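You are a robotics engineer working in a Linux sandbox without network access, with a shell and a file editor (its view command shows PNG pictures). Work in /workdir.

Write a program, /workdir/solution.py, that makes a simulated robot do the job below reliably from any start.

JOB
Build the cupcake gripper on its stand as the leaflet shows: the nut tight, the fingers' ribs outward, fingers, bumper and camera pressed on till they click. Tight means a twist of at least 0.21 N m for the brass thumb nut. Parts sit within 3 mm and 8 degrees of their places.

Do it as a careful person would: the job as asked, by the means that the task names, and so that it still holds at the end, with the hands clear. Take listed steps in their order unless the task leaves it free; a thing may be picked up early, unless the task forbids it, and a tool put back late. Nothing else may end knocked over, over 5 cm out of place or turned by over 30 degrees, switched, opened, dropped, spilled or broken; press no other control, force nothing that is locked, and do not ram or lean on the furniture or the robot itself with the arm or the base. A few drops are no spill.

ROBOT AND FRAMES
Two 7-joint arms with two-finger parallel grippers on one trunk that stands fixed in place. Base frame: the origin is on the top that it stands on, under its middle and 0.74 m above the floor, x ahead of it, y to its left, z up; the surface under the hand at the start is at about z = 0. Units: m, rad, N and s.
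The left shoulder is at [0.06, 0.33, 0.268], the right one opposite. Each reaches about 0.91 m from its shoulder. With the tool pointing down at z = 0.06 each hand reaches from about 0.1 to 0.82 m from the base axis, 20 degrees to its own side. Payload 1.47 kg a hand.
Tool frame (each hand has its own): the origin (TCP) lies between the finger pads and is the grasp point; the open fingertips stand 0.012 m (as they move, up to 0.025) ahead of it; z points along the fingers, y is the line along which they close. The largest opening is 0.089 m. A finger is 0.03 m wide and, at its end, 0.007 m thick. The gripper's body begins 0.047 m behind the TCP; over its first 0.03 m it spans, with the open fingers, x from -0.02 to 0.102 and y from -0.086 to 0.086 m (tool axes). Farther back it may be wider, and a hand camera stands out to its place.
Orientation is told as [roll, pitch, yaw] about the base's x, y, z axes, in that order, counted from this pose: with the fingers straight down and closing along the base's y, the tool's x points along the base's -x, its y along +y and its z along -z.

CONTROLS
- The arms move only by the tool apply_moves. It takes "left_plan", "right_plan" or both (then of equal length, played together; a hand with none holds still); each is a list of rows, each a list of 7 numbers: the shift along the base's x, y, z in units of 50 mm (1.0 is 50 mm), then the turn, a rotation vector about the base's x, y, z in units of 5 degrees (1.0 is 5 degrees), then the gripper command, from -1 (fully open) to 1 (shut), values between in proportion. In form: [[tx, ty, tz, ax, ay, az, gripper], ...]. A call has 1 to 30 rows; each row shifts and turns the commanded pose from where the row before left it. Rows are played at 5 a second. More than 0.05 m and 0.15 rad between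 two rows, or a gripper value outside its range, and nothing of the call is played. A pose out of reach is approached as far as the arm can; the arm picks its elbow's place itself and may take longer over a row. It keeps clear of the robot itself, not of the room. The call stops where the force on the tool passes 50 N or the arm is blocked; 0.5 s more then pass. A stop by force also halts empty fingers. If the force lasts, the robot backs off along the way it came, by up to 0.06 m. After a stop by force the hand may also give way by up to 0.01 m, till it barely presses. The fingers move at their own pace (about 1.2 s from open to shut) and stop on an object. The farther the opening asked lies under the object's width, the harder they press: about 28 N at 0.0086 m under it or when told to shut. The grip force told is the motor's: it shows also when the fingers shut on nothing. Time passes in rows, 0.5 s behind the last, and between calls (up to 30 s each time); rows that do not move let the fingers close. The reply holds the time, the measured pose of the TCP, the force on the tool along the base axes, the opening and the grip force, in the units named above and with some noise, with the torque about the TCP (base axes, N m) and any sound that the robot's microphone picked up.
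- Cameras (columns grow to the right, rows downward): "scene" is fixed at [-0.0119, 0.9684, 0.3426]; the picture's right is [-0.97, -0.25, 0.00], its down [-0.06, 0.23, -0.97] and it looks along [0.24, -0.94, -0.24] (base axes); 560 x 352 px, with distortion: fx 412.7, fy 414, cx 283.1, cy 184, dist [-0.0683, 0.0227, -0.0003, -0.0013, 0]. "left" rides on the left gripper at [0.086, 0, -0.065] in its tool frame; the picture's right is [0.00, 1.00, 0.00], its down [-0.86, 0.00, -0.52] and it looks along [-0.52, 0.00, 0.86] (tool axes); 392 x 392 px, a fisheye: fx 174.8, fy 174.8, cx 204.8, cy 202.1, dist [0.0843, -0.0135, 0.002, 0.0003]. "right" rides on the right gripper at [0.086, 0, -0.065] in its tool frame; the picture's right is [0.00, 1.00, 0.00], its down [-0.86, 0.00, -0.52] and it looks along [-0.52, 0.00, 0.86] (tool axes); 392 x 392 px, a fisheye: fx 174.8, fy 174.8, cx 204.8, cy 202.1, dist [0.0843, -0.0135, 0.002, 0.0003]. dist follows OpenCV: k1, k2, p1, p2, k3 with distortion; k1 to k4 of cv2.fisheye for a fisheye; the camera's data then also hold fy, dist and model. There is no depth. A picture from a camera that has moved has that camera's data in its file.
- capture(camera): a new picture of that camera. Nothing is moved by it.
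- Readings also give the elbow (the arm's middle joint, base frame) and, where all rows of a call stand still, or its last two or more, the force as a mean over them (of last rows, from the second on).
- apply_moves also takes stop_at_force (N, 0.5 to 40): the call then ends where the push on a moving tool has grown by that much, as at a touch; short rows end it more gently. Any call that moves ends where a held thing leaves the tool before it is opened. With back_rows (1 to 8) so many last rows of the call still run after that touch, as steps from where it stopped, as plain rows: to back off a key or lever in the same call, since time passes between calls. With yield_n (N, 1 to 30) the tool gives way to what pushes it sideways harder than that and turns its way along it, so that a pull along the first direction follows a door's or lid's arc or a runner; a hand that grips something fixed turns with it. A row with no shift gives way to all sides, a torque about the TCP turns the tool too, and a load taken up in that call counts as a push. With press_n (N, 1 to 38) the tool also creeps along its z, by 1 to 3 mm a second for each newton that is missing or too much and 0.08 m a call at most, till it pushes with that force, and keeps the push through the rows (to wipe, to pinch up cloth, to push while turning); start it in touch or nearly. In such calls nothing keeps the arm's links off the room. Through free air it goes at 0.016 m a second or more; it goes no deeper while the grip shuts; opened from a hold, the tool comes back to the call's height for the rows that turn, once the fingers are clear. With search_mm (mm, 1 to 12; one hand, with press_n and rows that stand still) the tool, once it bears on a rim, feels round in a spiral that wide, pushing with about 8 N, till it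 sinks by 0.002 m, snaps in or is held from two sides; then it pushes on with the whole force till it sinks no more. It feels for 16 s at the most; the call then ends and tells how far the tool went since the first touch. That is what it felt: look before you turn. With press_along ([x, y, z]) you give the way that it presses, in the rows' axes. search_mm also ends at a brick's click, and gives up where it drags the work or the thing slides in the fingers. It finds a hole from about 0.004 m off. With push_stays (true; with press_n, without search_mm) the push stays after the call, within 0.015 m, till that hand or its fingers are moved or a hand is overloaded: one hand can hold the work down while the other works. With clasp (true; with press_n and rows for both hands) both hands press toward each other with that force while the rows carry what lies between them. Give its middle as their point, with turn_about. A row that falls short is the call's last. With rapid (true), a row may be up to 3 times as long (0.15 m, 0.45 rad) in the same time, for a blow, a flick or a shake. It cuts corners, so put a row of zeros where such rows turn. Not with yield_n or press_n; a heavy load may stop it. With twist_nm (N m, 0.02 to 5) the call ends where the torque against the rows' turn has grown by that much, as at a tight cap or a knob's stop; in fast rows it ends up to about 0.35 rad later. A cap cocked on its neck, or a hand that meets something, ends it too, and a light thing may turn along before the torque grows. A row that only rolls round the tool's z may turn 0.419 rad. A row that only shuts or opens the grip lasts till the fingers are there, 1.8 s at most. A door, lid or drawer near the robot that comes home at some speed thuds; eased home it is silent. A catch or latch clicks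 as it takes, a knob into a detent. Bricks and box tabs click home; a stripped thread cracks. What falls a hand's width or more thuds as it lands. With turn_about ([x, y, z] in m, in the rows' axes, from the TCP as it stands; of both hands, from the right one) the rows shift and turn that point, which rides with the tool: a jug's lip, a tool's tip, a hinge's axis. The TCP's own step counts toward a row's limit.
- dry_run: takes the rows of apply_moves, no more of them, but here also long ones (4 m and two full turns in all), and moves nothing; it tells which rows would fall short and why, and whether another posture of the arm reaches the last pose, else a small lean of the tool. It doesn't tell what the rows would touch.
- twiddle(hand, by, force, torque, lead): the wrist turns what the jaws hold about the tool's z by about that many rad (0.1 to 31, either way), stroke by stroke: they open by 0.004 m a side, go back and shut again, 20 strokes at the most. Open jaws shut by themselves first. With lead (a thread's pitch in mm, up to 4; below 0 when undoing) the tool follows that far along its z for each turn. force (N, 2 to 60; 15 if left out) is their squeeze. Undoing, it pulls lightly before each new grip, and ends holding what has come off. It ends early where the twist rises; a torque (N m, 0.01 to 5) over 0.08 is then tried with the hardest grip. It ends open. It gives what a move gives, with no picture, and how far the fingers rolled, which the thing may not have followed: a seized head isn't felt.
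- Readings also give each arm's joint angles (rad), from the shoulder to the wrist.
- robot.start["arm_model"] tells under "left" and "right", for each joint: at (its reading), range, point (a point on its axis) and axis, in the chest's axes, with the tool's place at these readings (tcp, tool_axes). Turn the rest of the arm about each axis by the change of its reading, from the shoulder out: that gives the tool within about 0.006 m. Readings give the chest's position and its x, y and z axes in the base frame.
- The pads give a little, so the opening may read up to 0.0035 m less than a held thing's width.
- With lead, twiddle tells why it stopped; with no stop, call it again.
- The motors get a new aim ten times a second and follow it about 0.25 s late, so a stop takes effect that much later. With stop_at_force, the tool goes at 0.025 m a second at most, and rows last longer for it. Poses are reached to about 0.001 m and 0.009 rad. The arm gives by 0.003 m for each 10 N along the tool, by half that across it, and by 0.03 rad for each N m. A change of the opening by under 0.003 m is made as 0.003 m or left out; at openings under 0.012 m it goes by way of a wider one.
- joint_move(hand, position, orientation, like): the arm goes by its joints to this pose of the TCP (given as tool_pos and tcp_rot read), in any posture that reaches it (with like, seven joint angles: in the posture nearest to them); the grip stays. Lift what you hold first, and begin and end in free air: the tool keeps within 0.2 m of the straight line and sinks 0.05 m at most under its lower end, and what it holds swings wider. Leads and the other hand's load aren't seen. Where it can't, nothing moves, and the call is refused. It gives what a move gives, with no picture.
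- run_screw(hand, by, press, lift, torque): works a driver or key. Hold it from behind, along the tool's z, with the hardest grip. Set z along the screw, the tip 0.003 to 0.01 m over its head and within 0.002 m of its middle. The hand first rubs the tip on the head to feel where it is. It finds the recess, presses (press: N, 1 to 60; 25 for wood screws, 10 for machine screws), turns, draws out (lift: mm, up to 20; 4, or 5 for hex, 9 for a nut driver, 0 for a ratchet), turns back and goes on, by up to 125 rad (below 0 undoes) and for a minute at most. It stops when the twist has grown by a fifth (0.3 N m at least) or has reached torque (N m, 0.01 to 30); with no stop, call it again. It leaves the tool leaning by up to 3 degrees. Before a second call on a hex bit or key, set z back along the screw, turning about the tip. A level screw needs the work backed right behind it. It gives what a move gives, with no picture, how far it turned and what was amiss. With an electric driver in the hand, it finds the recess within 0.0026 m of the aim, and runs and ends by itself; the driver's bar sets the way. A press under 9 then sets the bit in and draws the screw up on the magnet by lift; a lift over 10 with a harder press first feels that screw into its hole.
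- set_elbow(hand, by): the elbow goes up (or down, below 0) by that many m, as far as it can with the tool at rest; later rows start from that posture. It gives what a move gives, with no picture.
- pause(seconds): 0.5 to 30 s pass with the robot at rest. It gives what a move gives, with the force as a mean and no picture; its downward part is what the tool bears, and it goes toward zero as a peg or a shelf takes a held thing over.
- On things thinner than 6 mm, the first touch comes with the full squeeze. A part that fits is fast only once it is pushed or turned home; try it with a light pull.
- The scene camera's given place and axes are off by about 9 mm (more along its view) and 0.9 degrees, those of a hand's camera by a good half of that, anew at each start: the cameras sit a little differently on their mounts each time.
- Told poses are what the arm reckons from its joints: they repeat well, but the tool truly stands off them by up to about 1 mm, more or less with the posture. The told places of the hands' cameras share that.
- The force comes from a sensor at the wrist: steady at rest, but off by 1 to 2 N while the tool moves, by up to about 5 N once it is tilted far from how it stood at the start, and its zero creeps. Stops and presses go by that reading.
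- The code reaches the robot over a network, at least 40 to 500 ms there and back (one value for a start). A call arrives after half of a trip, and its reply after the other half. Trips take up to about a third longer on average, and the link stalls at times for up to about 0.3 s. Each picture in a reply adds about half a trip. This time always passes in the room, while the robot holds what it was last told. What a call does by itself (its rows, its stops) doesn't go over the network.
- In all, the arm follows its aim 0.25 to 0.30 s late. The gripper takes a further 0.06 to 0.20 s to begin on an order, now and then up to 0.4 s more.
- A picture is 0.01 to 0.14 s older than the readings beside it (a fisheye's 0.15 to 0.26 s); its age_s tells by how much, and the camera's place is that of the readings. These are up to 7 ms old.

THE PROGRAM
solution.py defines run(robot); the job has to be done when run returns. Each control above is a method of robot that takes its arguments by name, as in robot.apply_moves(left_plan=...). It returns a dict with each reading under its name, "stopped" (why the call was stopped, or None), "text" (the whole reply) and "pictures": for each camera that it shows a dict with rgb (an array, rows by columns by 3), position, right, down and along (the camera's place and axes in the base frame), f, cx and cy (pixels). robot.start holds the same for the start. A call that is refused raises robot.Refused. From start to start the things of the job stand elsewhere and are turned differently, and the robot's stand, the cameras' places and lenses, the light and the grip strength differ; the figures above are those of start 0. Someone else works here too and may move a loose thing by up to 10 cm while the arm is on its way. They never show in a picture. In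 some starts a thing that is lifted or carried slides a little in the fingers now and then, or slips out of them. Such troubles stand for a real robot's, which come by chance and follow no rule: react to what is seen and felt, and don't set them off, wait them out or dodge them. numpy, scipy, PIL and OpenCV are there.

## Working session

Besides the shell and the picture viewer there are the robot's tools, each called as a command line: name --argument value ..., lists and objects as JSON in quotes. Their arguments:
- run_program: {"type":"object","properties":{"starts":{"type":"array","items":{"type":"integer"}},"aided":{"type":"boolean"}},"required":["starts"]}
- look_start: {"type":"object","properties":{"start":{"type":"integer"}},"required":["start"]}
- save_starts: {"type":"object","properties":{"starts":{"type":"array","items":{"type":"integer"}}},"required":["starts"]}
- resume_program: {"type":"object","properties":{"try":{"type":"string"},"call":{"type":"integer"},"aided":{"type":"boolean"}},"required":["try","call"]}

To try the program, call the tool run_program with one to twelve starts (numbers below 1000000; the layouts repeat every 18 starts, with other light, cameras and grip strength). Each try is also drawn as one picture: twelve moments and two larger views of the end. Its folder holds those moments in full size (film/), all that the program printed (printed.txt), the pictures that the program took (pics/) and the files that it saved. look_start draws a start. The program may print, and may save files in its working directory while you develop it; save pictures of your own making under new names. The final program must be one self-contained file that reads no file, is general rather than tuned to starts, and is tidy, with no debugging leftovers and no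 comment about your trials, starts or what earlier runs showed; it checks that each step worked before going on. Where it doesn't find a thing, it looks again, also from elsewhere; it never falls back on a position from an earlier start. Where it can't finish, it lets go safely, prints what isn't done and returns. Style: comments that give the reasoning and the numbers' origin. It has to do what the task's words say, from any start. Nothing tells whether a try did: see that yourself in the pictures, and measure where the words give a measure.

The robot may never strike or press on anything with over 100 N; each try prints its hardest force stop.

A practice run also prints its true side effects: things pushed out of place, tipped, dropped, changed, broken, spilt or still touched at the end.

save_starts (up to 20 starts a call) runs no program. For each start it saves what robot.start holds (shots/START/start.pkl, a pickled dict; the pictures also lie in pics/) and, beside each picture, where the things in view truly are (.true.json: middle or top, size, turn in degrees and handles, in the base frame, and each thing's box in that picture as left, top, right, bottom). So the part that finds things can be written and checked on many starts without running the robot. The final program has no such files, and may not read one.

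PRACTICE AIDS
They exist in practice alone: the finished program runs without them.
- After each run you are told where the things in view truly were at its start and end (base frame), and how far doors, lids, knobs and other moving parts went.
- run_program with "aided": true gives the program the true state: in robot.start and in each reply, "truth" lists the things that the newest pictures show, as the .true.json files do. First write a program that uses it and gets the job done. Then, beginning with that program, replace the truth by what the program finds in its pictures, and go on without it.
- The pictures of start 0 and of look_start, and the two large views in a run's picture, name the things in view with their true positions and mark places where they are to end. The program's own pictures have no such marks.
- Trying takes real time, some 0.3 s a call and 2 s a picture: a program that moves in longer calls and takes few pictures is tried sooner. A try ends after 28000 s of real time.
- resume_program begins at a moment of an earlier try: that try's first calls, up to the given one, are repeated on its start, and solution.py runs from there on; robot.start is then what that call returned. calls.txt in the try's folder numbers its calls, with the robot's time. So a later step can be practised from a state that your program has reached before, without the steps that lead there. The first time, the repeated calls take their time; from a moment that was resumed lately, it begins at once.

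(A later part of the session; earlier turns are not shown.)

View /workdir/tmp/a.png

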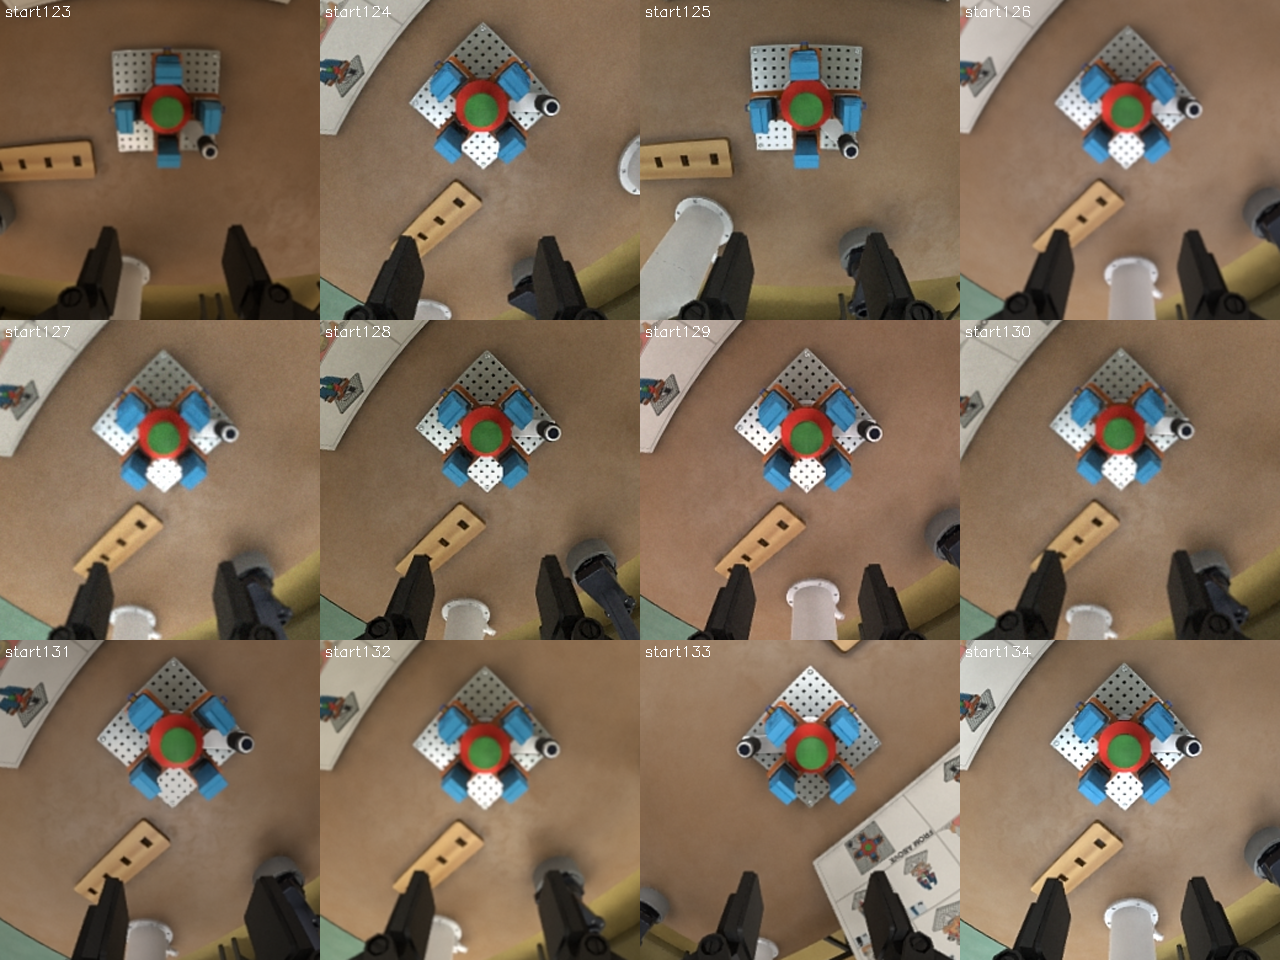

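View /workdir/runs/051_start133/film.png

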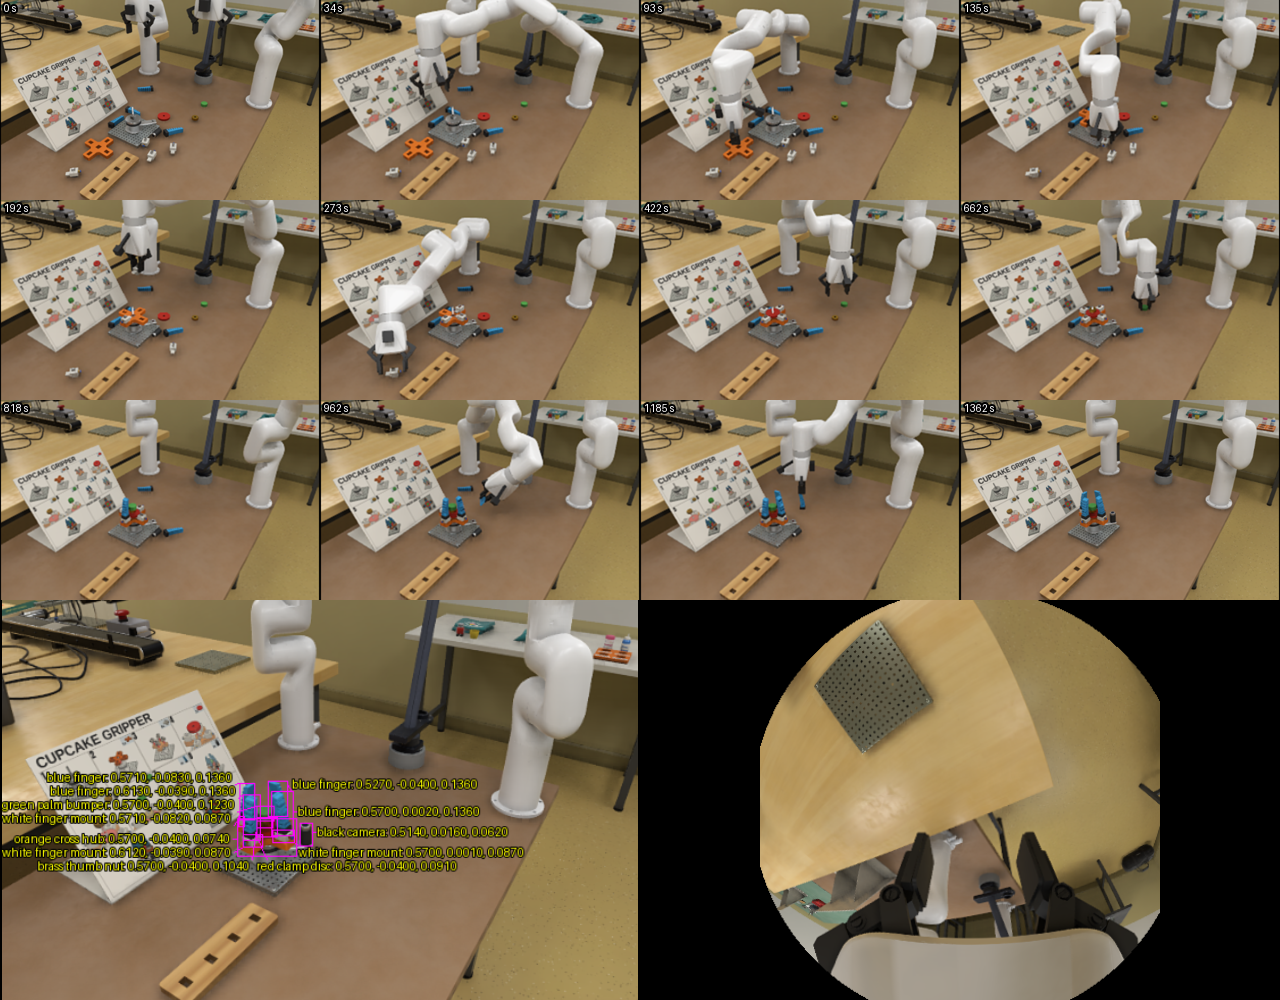

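run_program --starts '[135,136,137,138,139,140,141,142,143,144,145,146]'

```text
start 135: the program ran to its end; ended at 1199 s after 550 calls; force stops 0; side effects: none; picture: runs/052_start135/film.png
truly, at the start (base frame, m): orange cross hub middle [0.199, 0.186, 0.008], turned -43.0 degrees; white finger mount middle [0.128, -0.112, 0.019], turned 130.0 degrees; white finger mount middle [0.091, 0.15, 0.019], turned 161.0 degrees; white finger mount middle [0.039, -0.151, 0.019], turned 113.0 degrees; white finger mount middle [0.26, 0.079, 0.019], turned 101.0 degrees; red clamp disc middle [0.266, -0.226, 0.005], turned -180.0 degrees; brass thumb nut middle [0.398, 0.035, 0.008], turned 6.0 degrees; green palm bumper middle [0.443, -0.355, 0.009], turned 12.0 degrees; black camera middle [0.383, -0.289, 0.012], turned 21.0 degrees; blue finger middle [0.212, -0.122, 0.011], turned -146.0 degrees; blue finger middle [0.36, -0.155, 0.011], turned 124.0 degrees; blue finger middle [0.426, -0.08, 0.011], turned 129.0 degrees; blue finger middle [0.527, -0.206, 0.011], turned 116.0 degrees; cupcake gripper leaflet middle [0.487, 0.162, 0.133], turned -45.0 degrees
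truly, at the end (base frame, m): orange cross hub middle [0.297, -0.029, 0.074], turned -45.0 degrees; white finger mount middle [0.268, 0.0, 0.087], turned 135.0 degrees; white finger mount middle [0.267, -0.058, 0.087], turned -135.0 degrees; white finger mount middle [0.326, -0.059, 0.087], turned -45.0 degrees; white finger mount middle [0.327, 0.001, 0.087], turned 45.0 degrees; red clamp disc middle [0.297, -0.029, 0.091], turned -179.0 degrees; brass thumb nut middle [0.297, -0.028, 0.104], turned -10.0 degrees; green palm bumper middle [0.297, -0.028, 0.123], turned 73.0 degrees; black camera middle [0.297, -0.107, 0.062], turned -92.0 degrees; blue finger middle [0.267, -0.058, 0.136], turned -135.0 degrees; blue finger middle [0.327, -0.059, 0.136], turned -45.0 degrees; blue finger middle [0.327, 0.002, 0.136], turned 45.0 degrees; blue finger middle [0.267, 0.001, 0.136], turned 134.0 degrees
Trying again: the mount is not where it was.
Trying again: the mount is not where it was.
Trying again: the disc is no longer held as it was.
The gripper is built.

start 136: the program ran to its end; ended at 1574 s after 698 calls; force stops 0; side effects: none; picture: runs/052_start136/film.png
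truly, at the start (base frame, m): orange cross hub middle [0.73, -0.107, 0.008], turned 162.0 degrees; white finger mount middle [0.675, 0.125, 0.019], turned 172.0 degrees; white finger mount middle [0.9, -0.154, 0.019], turned 87.0 degrees; white finger mount middle [0.46, -0.061, 0.019], turned 77.0 degrees; white finger mount middle [0.818, 0.188, 0.019], turned -7.0 degrees; red clamp disc middle [0.19, -0.291, 0.005], turned 53.0 degrees; brass thumb nut middle [0.382, 0.079, 0.008], turned 57.0 degrees; green palm bumper middle [0.334, -0.143, 0.009], turned 175.0 degrees; black camera middle [0.341, -0.059, 0.012], turned -174.0 degrees; blue finger middle [0.502, 0.236, 0.011], turned -59.0 degrees; blue finger middle [0.143, -0.07, 0.011], turned 17.0 degrees; blue finger middle [0.233, -0.017, 0.011], turned 35.0 degrees; blue finger middle [0.396, -0.036, 0.011], turned -177.0 degrees; cupcake gripper leaflet middle [0.572, -0.312, 0.133], turned -180.0 degrees
truly, at the end (base frame, m): orange cross hub middle [0.57, -0.04, 0.074], turned -180.0 degrees; white finger mount middle [0.57, 0.001, 0.087], turned 90.0 degrees; white finger mount middle [0.571, -0.081, 0.087], turned -91.0 degrees; white finger mount middle [0.529, -0.041, 0.087], turned -179.0 degrees; white finger mount middle [0.612, -0.04, 0.087], turned -1.0 degrees; red clamp disc middle [0.57, -0.04, 0.091], turned 114.0 degrees; brass thumb nut middle [0.57, -0.04, 0.104], turned -2.0 degrees; green palm bumper middle [0.57, -0.04, 0.123], turned -167.0 degrees; black camera middle [0.514, 0.016, 0.062], turned 46.0 degrees; blue finger middle [0.613, -0.04, 0.136], turned 0.0 degrees; blue finger middle [0.529, -0.041, 0.136], turned -180.0 degrees; blue finger middle [0.571, -0.082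, 0.136], turned -90.0 degrees; blue finger middle [0.57, 0.002, 0.136], turned 90.0 degrees
Trying again: the right arm stopped on its way: stopped (right hand): the held thing left the tool; the commanded pose is now the measured one.
The gripper is built.

start 137: the program ran to its end; ended at 1300 s after 589 calls; force stops 0; side effects: none; picture: runs/052_start137/film.png
truly, at the start (base frame, m): orange cross hub middle [0.161, 0.173, 0.008], turned 51.0 degrees; white finger mount middle [-0.092, 0.079, 0.019], turned -14.0 degrees; white finger mount middle [0.13, -0.069, 0.019], turned -108.0 degrees; white finger mount middle [0.129, -0.162, 0.019], turned -62.0 degrees; white finger mount middle [0.184, -0.035, 0.019], turned -53.0 degrees; red clamp disc middle [0.337, -0.066, 0.005], turned 100.0 degrees; brass thumb nut middle [0.66, -0.021, 0.008], turned 98.0 degrees; green palm bumper middle [0.338, -0.223, 0.009], turned 27.0 degrees; black camera middle [0.443, -0.193, 0.012], turned 23.0 degrees; blue finger middle [0.221, -0.121, 0.011], turned 169.0 degrees; blue finger middle [0.561, -0.159, 0.011], turned -48.0 degrees; blue finger middle [0.454, -0.364, 0.011], turned -27.0 degrees; blue finger middle [0.414, -0.008, 0.011], turned -49.0 degrees; cupcake gripper leaflet middle [0.452, 0.197, 0.133], turned -45.0 degrees
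truly, at the end (base frame, m): orange cross hub middle [0.261, 0.007, 0.074], turned 44.0 degrees; white finger mount middle [0.232, 0.037, 0.087], turned 135.0 degrees; white finger mount middle [0.232, -0.022, 0.087], turned -136.0 degrees; white finger mount middle [0.292, 0.036, 0.087], turned 44.0 degrees; white finger mount middle [0.29, -0.023, 0.087], turned -46.0 degrees; red clamp disc middle [0.261, 0.007, 0.091], turned 102.0 degrees; green palm bumper middle [0.262, 0.007, 0.123], turned 24.0 degrees; black camera middle [0.262, -0.072, 0.062], turned 26.0 degrees; blue finger middle [0.291, -0.023, 0.136], turned -46.0 degrees; blue finger middle [0.231, -0.023, 0.136], turned -136.0 degrees; blue finger middle [0.292, 0.037, 0.136], turned 44.0 degrees; blue finger middle [0.231, 0.038, 0.136], turned 134.0 degrees
Trying again: the left arm stopped on its way: stopped (left hand): the held thing left the tool; the commanded pose is now the measured one.
The gripper is built.

start 138: the program ran to its end; ended at 1433 s after 630 calls; force stops 0; side effects: none; picture: runs/052_start138/film.png
truly, at the start (base frame, m): orange cross hub middle [0.495, 0.158, 0.008], turned 102.0 degrees; white finger mount middle [0.49, 0.488, 0.019], turned -155.0 degrees; white finger mount middle [0.374, 0.328, 0.019], turned -97.0 degrees; white finger mount middle [0.692, 0.241, 0.019], turned 170.0 degrees; white finger mount middle [0.282, 0.031, 0.019], turned -127.0 degrees; red clamp disc middle [0.297, 0.175, 0.005], turned 33.0 degrees; brass thumb nut middle [0.232, 0.246, 0.008], turned -56.0 degrees; green palm bumper middle [0.216, 0.107, 0.009], turned -168.0 degrees; black camera middle [0.2, -0.23, 0.012], turned 80.0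 degrees; blue finger middle [0.33, -0.027, 0.011], turned -158.0 degrees; blue finger middle [0.022, 0.188, 0.011], turned 106.0 degrees; blue finger middle [0.016, -0.131, 0.011], turned -112.0 degrees; blue finger middle [0.209, -0.074, 0.011], turned 28.0 degrees; cupcake gripper leaflet middle [0.551, -0.098, 0.133], turned -135.0 degrees; parts board middle [0.463, 0.322, 0.008], turned -135.0 degrees
truly, at the end (base frame, m): orange cross hub middle [0.361, 0.092, 0.074], turned 135.0 degrees; white finger mount middle [0.332, 0.063, 0.087], turned -135.0 degrees; white finger mount middle [0.332, 0.121, 0.087], turned 134.0 degrees; white finger mount middle [0.39, 0.062, 0.087], turned -45.0 degrees; red clamp disc middle [0.36, 0.092, 0.091], turned 1.0 degrees; brass thumb nut middle [0.361, 0.092, 0.104], turned -129.0 degrees; green palm bumper middle [0.361, 0.092, 0.123], turned 162.0 degrees; black camera middle [0.281, 0.092, 0.062], turned -91.0 degrees; blue finger middle [0.332, 0.122, 0.136], turned 135.0 degrees; blue finger middle [0.331, 0.062, 0.136], turned -135.0 degrees; blue finger middle [0.392, 0.122, 0.136], turned 44.0 degrees; blue finger middle [0.391, 0.062, 0.136], turned -45.0 degrees
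Trying again: the right arm stopped on its way: stopped (right hand): the held thing left the tool; the commanded pose is now the measured one.
Trying again: the finger is not where it was.
The gripper is built.

start 139: the program ran to its end; ended at 1706 s after 710 calls; force stops 0; side effects: none; picture: runs/052_start139/film.png
truly, at the start (base frame, m): orange cross hub middle [0.397, 0.107, 0.008], turned -42.0 degrees; white finger mount middle [0.334, 0.277, 0.019], turned 19.0 degrees; white finger mount middle [0.541, 0.256, 0.019], turned -89.0 degrees; white finger mount middle [0.177, 0.175, 0.019], turned -5.0 degrees; white finger mount middle [0.428, -0.031, 0.019], turned 65.0 degrees; red clamp disc middle [0.571, -0.363, 0.005], turned 99.0 degrees; brass thumb nut middle [0.296, -0.234, 0.008], turned -95.0 degrees; green palm bumper middle [0.411, -0.287, 0.009], turned -170.0 degrees; black camera middle [0.23, 0.002, 0.012], turned 175.0 degrees; blue finger middle [0.202, -0.109, 0.011], turned 61.0 degrees; blue finger middle [0.399, -0.183, 0.011], turned 19.0 degrees; blue finger middle [0.329, -0.151, 0.011], turned -147.0 degrees; blue finger middle [0.15, -0.232, 0.011], turned -135.0 degrees; cupcake gripper leaflet middle [0.609, -0.03, 0.133], turned -90.0 degrees
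truly, at the end (base frame, m): orange cross hub middle [0.34, -0.03, 0.074], turned -90.0 degrees; white finger mount middle [0.34, -0.072, 0.087], turned -90.0 degrees; white finger mount middle [0.299, -0.03, 0.087], turned 180.0 degrees; white finger mount middle [0.382, -0.031, 0.087], turned 0.0 degrees; white finger mount middle [0.341, 0.011, 0.087], turned 89.0 degrees; red clamp disc middle [0.34, -0.03, 0.091], turned 147.0 degrees; green palm bumper middle [0.34, -0.03, 0.123], turned -156.0 degrees; black camera middle [0.284, -0.086, 0.062], turned -46.0 degrees; blue finger middle [0.383, -0.031, 0.136], turned 0.0 degrees; blue finger middle [0.298, -0.03, 0.136], turned 180.0 degrees; blue finger middle [0.34, -0.072, 0.136], turned -92.0 degrees; blue finger middle [0.341, 0.011, 0.136], turned 90.0 degrees
Trying again: the mount is not where it was.
Trying again: the camera is not where it was.
The gripper is built.

start 140: the program ran to its end; ended at 1349 s after 577 calls; force stops 0; side effects: none; picture: runs/052_start140/film.png
truly, at the start (base frame, m): orange cross hub middle [0.391, 0.194, 0.008], turned 143.0 degrees; white finger mount middle [0.094, 0.015, 0.019], turned 59.0 degrees; white finger mount middle [0.173, 0.157, 0.019], turned -53.0 degrees; white finger mount middle [0.156, -0.024, 0.019], turned 95.0 degrees; white finger mount middle [0.233, -0.088, 0.019], turned 134.0 degrees; red clamp disc middle [0.259, -0.255, 0.005], turned -26.0 degrees; brass thumb nut middle [0.379, -0.537, 0.008], turned 56.0 degrees; green palm bumper middle [0.443, -0.355, 0.009], turned -137.0 degrees; black camera middle [0.122, -0.098, 0.012], turned 88.0 degrees; blue finger middle [0.45, -0.201, 0.011],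 turned 0.0 degrees; blue finger middle [0.143, -0.223, 0.011], turned -27.0 degrees; blue finger middle [0.449, -0.106, 0.011], turned 156.0 degrees; blue finger middle [0.357, -0.301, 0.011], turned -124.0 degrees; cupcake gripper leaflet middle [0.605, -0.101, 0.133], turned -87.0 degrees; parts board middle [0.25, 0.105, 0.008], turned -90.0 degrees
truly, at the end (base frame, m): orange cross hub middle [0.34, -0.13, 0.074], turned 89.0 degrees; white finger mount middle [0.382, -0.131, 0.087], turned -1.0 degrees; white finger mount middle [0.339, -0.172, 0.087], turned -90.0 degrees; white finger mount middle [0.298, -0.13, 0.087], turned 179.0 degrees; white finger mount middle [0.341, -0.088, 0.087], turned 89.0 degrees; red clamp disc middle [0.34, -0.13, 0.091], turned -14.0 degrees; brass thumb nut middle [0.34, -0.13, 0.104], turned 83.0 degrees; green palm bumper middle [0.34, -0.13, 0.123], turned -90.0 degrees; black camera middle [0.284, -0.186, 0.062], turned 41.0 degrees; blue finger middle [0.339, -0.173, 0.136], turned -90.0 degrees; blue finger middle [0.297, -0.13, 0.136], turned 179.0 degrees; blue finger middle [0.382, -0.131, 0.136], turned -1.0 degrees; blue finger middle [0.341, -0.087, 0.136], turned 89.0 degrees
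Trying again: the mount is not where it was.
The gripper is built.

start 141: the program ran to its end; ended at 1448 s after 633 calls; force stops 0; side effects: none; picture: runs/052_start141/film.png
truly, at the start (base frame, m): orange cross hub middle [0.288, 0.044, 0.008], turned 176.0 degrees; white finger mount middle [0.1, -0.198, 0.019], turned -172.0 degrees; white finger mount middle [0.138, 0.207, 0.019], turned 90.0 degrees; white finger mount middle [0.045, 0.141, 0.019], turned -59.0 degrees; white finger mount middle [0.019, -0.183, 0.019], turned -98.0 degrees; red clamp disc middle [0.71, -0.155, 0.005], turned -146.0 degrees; brass thumb nut middle [0.226, -0.184, 0.008], turned -118.0 degrees; green palm bumper middle [0.549, -0.393, 0.009], turned 172.0 degrees; black camera middle [0.581, -0.217, 0.012], turned 129.0 degrees; blue finger middle [0.607, -0.508, 0.011], turned -86.0 degrees; blue finger middle [0.518, -0.231, 0.011], turned 41.0 degrees; blue finger middle [0.782, -0.242, 0.011], turned 21.0 degrees; blue finger middle [0.405, -0.537, 0.011], turned -167.0 degrees; cupcake gripper leaflet middle [0.571, 0.072, 0.133], turned -45.0 degrees; parts board middle [0.173, -0.032, 0.008], turned -45.0 degrees
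truly, at the end (base frame, m): orange cross hub middle [0.404, -0.134, 0.074], turned 135.0 degrees; white finger mount middle [0.375, -0.164, 0.087], turned -135.0 degrees; white finger mount middle [0.434, -0.164, 0.087], turned -45.0 degrees; white finger mount middle [0.433, -0.104, 0.087], turned 45.0 degrees; red clamp disc middle [0.403, -0.134, 0.091], turned -22.0 degrees; brass thumb nut middle [0.403, -0.134, 0.104], turned -130.0 degrees; green palm bumper middle [0.403, -0.134, 0.123], turned -161.0 degrees; black camera middle [0.403, -0.214, 0.062], turned -92.0 degrees; blue finger middle [0.374, -0.105, 0.136], turned 135.0 degrees; blue finger middle [0.434, -0.164, 0.136], turned -45.0 degrees; blue finger middle [0.434, -0.104, 0.136], turned 45.0 degrees; blue finger middle [0.374, -0.165, 0.136], turned -135.0 degrees; scrap tray middle [-0.332, 0.672, 0.015], turned -45.0 degrees
Trying again: the left arm stopped on its way: it fell short.
Trying again: the left arm stopped on its way: it fell short.
Trying again: the mount is not where it was.
The gripper is built.

start 142: the program ran to its end; ended at 1342 s after 636 calls; force stops 0; side effects: none; picture: runs/052_start142/film.png
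truly, at the start (base frame, m): orange cross hub middle [0.447, 0.127, 0.008], turned -170.0 degrees; white finger mount middle [0.188, 0.138, 0.019], turned -18.0 degrees; white finger mount middle [0.138, 0.016, 0.019], turned 88.0 degrees; white finger mount middle [0.337, 0.22, 0.019], turned -100.0 degrees; white finger mount middle [0.186, -0.247, 0.019], turned -95.0 degrees; red clamp disc middle [0.245, -0.433, 0.005], turned 115.0 degrees; brass thumb nut middle [0.434, -0.335, 0.008], turned -132.0 degrees; green palm bumper middle [0.164, -0.341, 0.009], turned 14.0 degrees; black camera middle [0.302, -0.287, 0.012], turned -103.0 degrees; blue finger middle [0.367, -0.473, 0.011], turned 89.0 degrees; blue finger middle [0.441, -0.188, 0.011], turned -11.0 degrees; blue finger middle [0.156, -0.138, 0.011], turned -174.0 degrees; blue finger middle [0.356, -0.358, 0.011], turned 8.0 degrees; parts board middle [0.25, 0.055, 0.008], turned -90.0 degrees; cupcake gripper leaflet middle [0.59, -0.182, 0.133], turned -90.0 degrees
truly, at the end (base frame, m): orange cross hub middle [0.34, -0.18, 0.074], turned -179.0 degrees; white finger mount middle [0.34, -0.139, 0.087], turned 91.0 degrees; white finger mount middle [0.382, -0.179, 0.087], turned 0.0 degrees; white finger mount middle [0.298, -0.18, 0.087], turned -180.0 degrees; white finger mount middle [0.341, -0.222, 0.087], turned -89.0 degrees; red clamp disc middle [0.34, -0.18, 0.091], turned 125.0 degrees; brass thumb nut middle [0.34, -0.18, 0.104], turned -133.0 degrees; green palm bumper middle [0.34, -0.18, 0.123], turned 28.0 degrees; black camera middle [0.284, -0.236, 0.062], turned 31.0 degrees; blue finger middle [0.297, -0.18, 0.136], turned -179.0 degrees; blue finger middle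 [0.383, -0.179, 0.136], turned 0.0 degrees; blue finger middle [0.341, -0.222, 0.136], turned -89.0 degrees; blue finger middle [0.34, -0.138, 0.136], turned 92.0 degrees
Trying again: the jaws shut to 0.0 mm on the disc.
Trying again: the arm fell short.
Trying again: the finger is not where it was.
The gripper is built.

start 143: the program ran to its end; ended at 1390 s after 577 calls; force stops 0; side effects: none; picture: runs/052_start143/film.png
truly, at the start (base frame, m): orange cross hub middle [0.347, 0.283, 0.008], turned -117.0 degrees; white finger mount middle [0.075, 0.142, 0.019], turned -25.0 degrees; white finger mount middle [0.344, 0.423, 0.019], turned 31.0 degrees; white finger mount middle [0.138, 0.184, 0.019], turned 93.0 degrees; white finger mount middle [0.103, 0.433, 0.019], turned 29.0 degrees; red clamp disc middle [0.355, -0.123, 0.005], turned -151.0 degrees; brass thumb nut middle [0.229, 0.002, 0.008], turned -169.0 degrees; green palm bumper middle [0.2, -0.061, 0.009], turned 157.0 degrees; black camera middle [0.016, -0.122, 0.012], turned -158.0 degrees; blue finger middle [0.262, -0.212, 0.011], turned 63.0 degrees; blue finger middle [0.123, -0.054, 0.011], turned -56.0 degrees; blue finger middle [0.418, 0.032, 0.011], turned -1.0 degrees; blue finger middle [0.301, -0.021, 0.011], turned -18.0 degrees; cupcake gripper leaflet middle [0.559, 0.12, 0.133], turned -90.0 degrees; parts board middle [0.2, 0.355, 0.008], turned -90.0 degrees
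truly, at the end (base frame, m): orange cross hub middle [0.29, 0.12, 0.074], turned 180.0 degrees; white finger mount middle [0.291, 0.078, 0.087], turned -90.0 degrees; white finger mount middle [0.332, 0.12, 0.087], turned 0.0 degrees; white finger mount middle [0.249, 0.121, 0.087], turned 179.0 degrees; white finger mount middle [0.291, 0.162, 0.087], turned 90.0 degrees; red clamp disc middle [0.29, 0.12, 0.091], turned -140.0 degrees; brass thumb nut middle [0.29, 0.12, 0.104], turned 111.0 degrees; green palm bumper middle [0.29, 0.12, 0.123], turned 166.0 degrees; black camera middle [0.234, 0.064, 0.062], turned -17.0 degrees; blue finger middle [0.248, 0.121, 0.136], turned -180.0 degrees; blue finger middle [0.291, 0.163, 0.136], turned 90.0 degrees; blue finger middle [0.333, 0.12, 0.136], turned 0.0 degrees; blue finger middle [0.291, 0.077, 0.136], turned -92.0 degrees
Trying again: the hub is not where it was.
Trying again: the finger is not where it was.
The gripper is built.

start 144: the program ran to its end; ended at 1416 s after 622 calls; force stops 0; side effects: none; picture: runs/052_start144/film.png
truly, at the start (base frame, m): orange cross hub middle [0.393, 0.222, 0.008], turned 82.0 degrees; white finger mount middle [0.118, 0.465, 0.019], turned -123.0 degrees; white finger mount middle [0.351, 0.345, 0.019], turned 111.0 degrees; white finger mount middle [0.454, 0.088, 0.019], turned 90.0 degrees; white finger mount middle [0.196, 0.14, 0.019], turned 57.0 degrees; red clamp disc middle [0.116, -0.035, 0.005], turned -21.0 degrees; brass thumb nut middle [0.506, -0.17, 0.008], turned 98.0 degrees; green palm bumper middle [0.423, -0.167, 0.009], turned 175.0 degrees; black camera middle [0.429, -0.019, 0.012], turned -115.0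 degrees; blue finger middle [0.129, 0.041, 0.011], turned -88.0 degrees; blue finger middle [0.351, -0.359, 0.011], turned 60.0 degrees; blue finger middle [0.33, -0.051, 0.011], turned -160.0 degrees; blue finger middle [0.216, -0.102, 0.011], turned 107.0 degrees; parts board middle [0.25, 0.305, 0.008], turned -90.0 degrees; cupcake gripper leaflet middle [0.608, 0.083, 0.133], turned -90.0 degrees
truly, at the end (base frame, m): orange cross hub middle [0.34, 0.07, 0.074], turned 89.0 degrees; white finger mount middle [0.299, 0.07, 0.087], turned 180.0 degrees; white finger mount middle [0.339, 0.029, 0.087], turned -90.0 degrees; white finger mount middle [0.34, 0.112, 0.087], turned 91.0 degrees; white finger mount middle [0.382, 0.07, 0.087], turned -1.0 degrees; red clamp disc middle [0.34, 0.07, 0.091], turned 23.0 degrees; green palm bumper middle [0.34, 0.07, 0.123], turned -164.0 degrees; black camera middle [0.284, 0.014, 0.062], turned -12.0 degrees; blue finger middle [0.382, 0.07, 0.136], turned -1.0 degrees; blue finger middle [0.34, 0.113, 0.136], turned 90.0 degrees; blue finger middle [0.339, 0.028, 0.136], turned -91.0 degrees; blue finger middle [0.298, 0.07, 0.136], turned 179.0 degrees
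Trying again: the jaws shut to 0.0 mm on the bumper.
The gripper is built.

start 145: the program ran to its end; ended at 1591 s after 695 calls; force stops 0; side effects: none; picture: runs/052_start145/film.png
truly, at the start (base frame, m): orange cross hub middle [0.39, 0.084, 0.008], turned 6.0 degrees; white finger mount middle [0.297, 0.208, 0.02], turned 164.0 degrees; white finger mount middle [0.111, 0.196, 0.019], turned -23.0 degrees; white finger mount middle [0.138, 0.065, 0.019], turned -90.0 degrees; white finger mount middle [0.341, -0.189, 0.019], turned 126.0 degrees; red clamp disc middle [0.183, -0.14, 0.005], turned 10.0 degrees; brass thumb nut middle [0.278, -0.353, 0.008], turned -50.0 degrees; green palm bumper middle [0.363, -0.363, 0.009], turned 161.0 degrees; black camera middle [0.479, -0.053, 0.012], turned 155.0 degrees; blue finger middle [0.221, -0.002, 0.011], turned 57.0 degrees; blue finger middle [0.331, -0.255, 0.011], turned 74.0 degrees; blue finger middle [0.209, -0.489, 0.011], turned -79.0 degrees; blue finger middle [0.429, -0.388, 0.011], turned 157.0 degrees; cupcake gripper leaflet middle [0.603, -0.077, 0.133], turned -91.0 degrees; parts board middle [0.25, 0.155, 0.008], turned -90.0 degrees
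truly, at the end (base frame, m): orange cross hub middle [0.34, -0.08, 0.074], turned -1.0 degrees; white finger mount middle [0.382, -0.081, 0.087], turned 1.0 degrees; white finger mount middle [0.299, -0.08, 0.087], turned 179.0 degrees; white finger mount middle [0.34, -0.122, 0.087], turned -92.0 degrees; white finger mount middle [0.341, -0.039, 0.087], turned 89.0 degrees; red clamp disc middle [0.341, -0.08, 0.091], turned 22.0 degrees; brass thumb nut middle [0.34, -0.08, 0.104], turned -72.0 degrees; green palm bumper middle [0.34, -0.08, 0.123], turned -154.0 degrees; black camera middle [0.284, -0.136, 0.062], turned -99.0 degrees; blue finger middle [0.34, -0.123, 0.136], turned -92.0 degrees; blue finger middle [0.383, -0.081, 0.136], turned -1.0 degrees; blue finger middle [0.341, -0.038, 0.136], turned 89.0 degrees; blue finger middle [0.298, -0.08, 0.136], turned 179.0 degrees
Trying again: the jaws shut to 0.0 mm on the mount.
Trying again: the mount is not where it was.
Trying again: the disc is not where it was.
Trying again: the right arm stopped on its way: stopped (right hand): the held thing left the tool; the commanded pose is now the measured one.
The gripper is built.

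start 146: the program ran to its end; ended at 1430 s after 696 calls; force stops 0; side effects: none; picture: runs/052_start146/film.png
truly, at the start (base frame, m): orange cross hub middle [0.431, 0.274, 0.008], turned 175.0 degrees; white finger mount middle [0.167, 0.207, 0.019], turned 114.0 degrees; white finger mount middle [0.143, 0.018, 0.019], turned 32.0 degrees; white finger mount middle [0.361, -0.123, 0.019], turned -173.0 degrees; white finger mount middle [0.396, 0.146, 0.019], turned 39.0 degrees; red clamp disc middle [0.273, -0.138, 0.005], turned 85.0 degrees; brass thumb nut middle [0.418, -0.353, 0.008], turned 144.0 degrees; green palm bumper middle [0.371, -0.174, 0.009], turned -104.0 degrees; black camera middle [0.396, -0.47, 0.012], turned -48.0 degrees; blue finger middle [0.186, -0.277, 0.011], turned 52.0 degrees; blue finger middle [0.365, -0.257, 0.011], turned -151.0 degrees; blue finger middle [0.458, -0.02, 0.011], turned -20.0 degrees; blue finger middle [0.125, -0.159, 0.011], turned 117.0 degrees; cupcake gripper leaflet middle [0.607, -0.035, 0.133], turned -91.0 degrees
truly, at the end (base frame, m): orange cross hub middle [0.34, -0.029, 0.074], turned 90.0 degrees; white finger mount middle [0.298, -0.029, 0.087], turned 180.0 degrees; white finger mount middle [0.341, 0.011, 0.087], turned 89.0 degrees; white finger mount middle [0.34, -0.071, 0.087], turned -90.0 degrees; white finger mount middle [0.381, -0.029, 0.087], turned 0.0 degrees; red clamp disc middle [0.341, -0.03, 0.091], turned 128.0 degrees; green palm bumper middle [0.34, -0.03, 0.123], turned -89.0 degrees; black camera middle [0.284, -0.086, 0.062], turned 105.0 degrees; blue finger middle [0.341, 0.012, 0.136], turned 89.0 degrees; blue finger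 middle [0.297, -0.029, 0.136], turned 179.0 degrees; blue finger middle [0.34, -0.072, 0.136], turned -91.0 degrees; blue finger middle [0.382, -0.029, 0.136], turned 0.0 degrees
Trying again: the camera is not where it was.
The gripper is built.
```

```bash
cd /workdir; cmp solution.py bak/solution_051.py && cmp solution.py runs/052_start146/solution.py && cmp solution.py runs/051_start123/solution.py && echo "same file in both batches"; python3 - <<'E'
import cv2,glob,numpy as np
ims=[]
for r in sorted(glob.glob('/workdir/runs/052_start*')):
    f=sorted(glob.glob(r+'/pics/*.png'))[-1]
    im=cv2.imread(f)[40:300,70:330]; im=cv2.resize(im,(320,320),interpolation=cv2.INTER_CUBIC)
    cv2.putText(im,r[-8:],(4,16),0,0.5,(255,255,255),1); ims.append(im)
cv2.imwrite('/workdir/tmp/end052.png',np.vstack([np.hstack(ims[i:i+4]) for i in range(0,12,4)]))
E
for r in runs/052_start*; do echo $r twiddles $(grep -c twiddle $r/calls.txt) pics $(grep -c capture $r/calls.txt); done
for p in "left the tool\|no longer held" "jaws shut to" "touched something" "fell short" "not where it was" "The gripper is built"; do echo "$p: $(cat runs/05[12]_start*/printed.txt | grep -c "$p") times in" $(grep -l "$p" runs/05[12]_start*/printed.txt | sed 's/.*start//; s/\/.*//'); done
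```

```text
same file in both batches
runs/052_start135 twiddles 4 pics 79
runs/052_start136 twiddles 4 pics 93
runs/052_start137 twiddles 4 pics 82
runs/052_start138 twiddles 4 pics 85
runs/052_start139 twiddles 4 pics 108
runs/052_start140 twiddles 4 pics 79
runs/052_start141 twiddles 4 pics 86
runs/052_start142 twiddles 4 pics 89
runs/052_start143 twiddles 4 pics 80
runs/052_start144 twiddles 4 pics 92
runs/052_start145 twiddles 4 pics 95
runs/052_start146 twiddles 4 pics 105
left the tool\|no longer held: 6 times in 133 135 136 137 138 145
jaws shut to: 6 times in 126 132 133 142 144 145
touched something: 2 times in 131 133
fell short: 9 times in 123 124 131 132 141 142
not where it was: 18 times in 125 128 129 130 131 135 138 139 140 141 142 143 145 146
The gripper is built: 24 times in 123 124 125 126 127 128 129 130 131 132 133 134 135 136 137 138 139 140 141 142 143 144 145 146
```

View /workdir/tmp/end052.png

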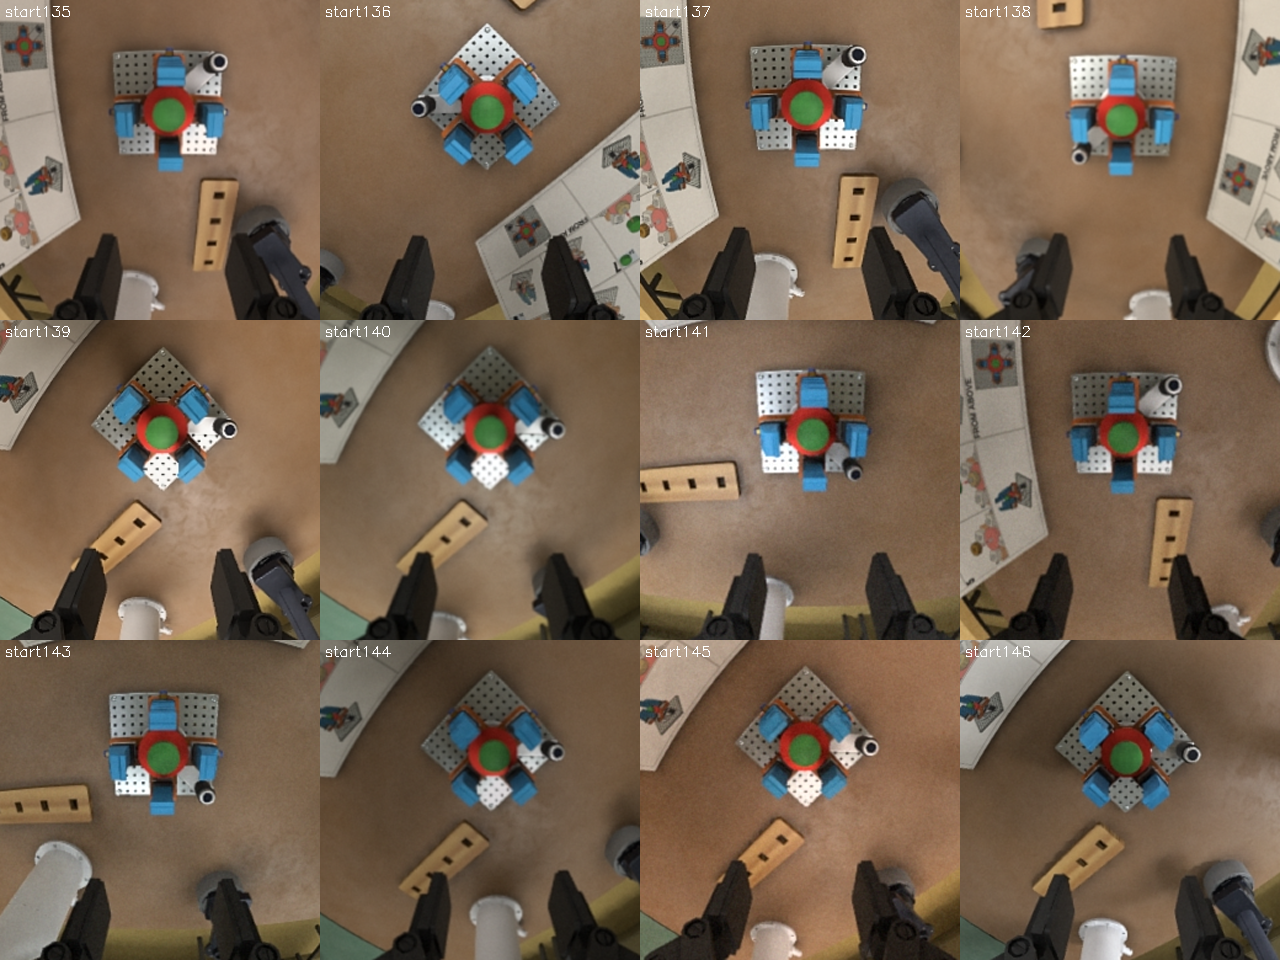

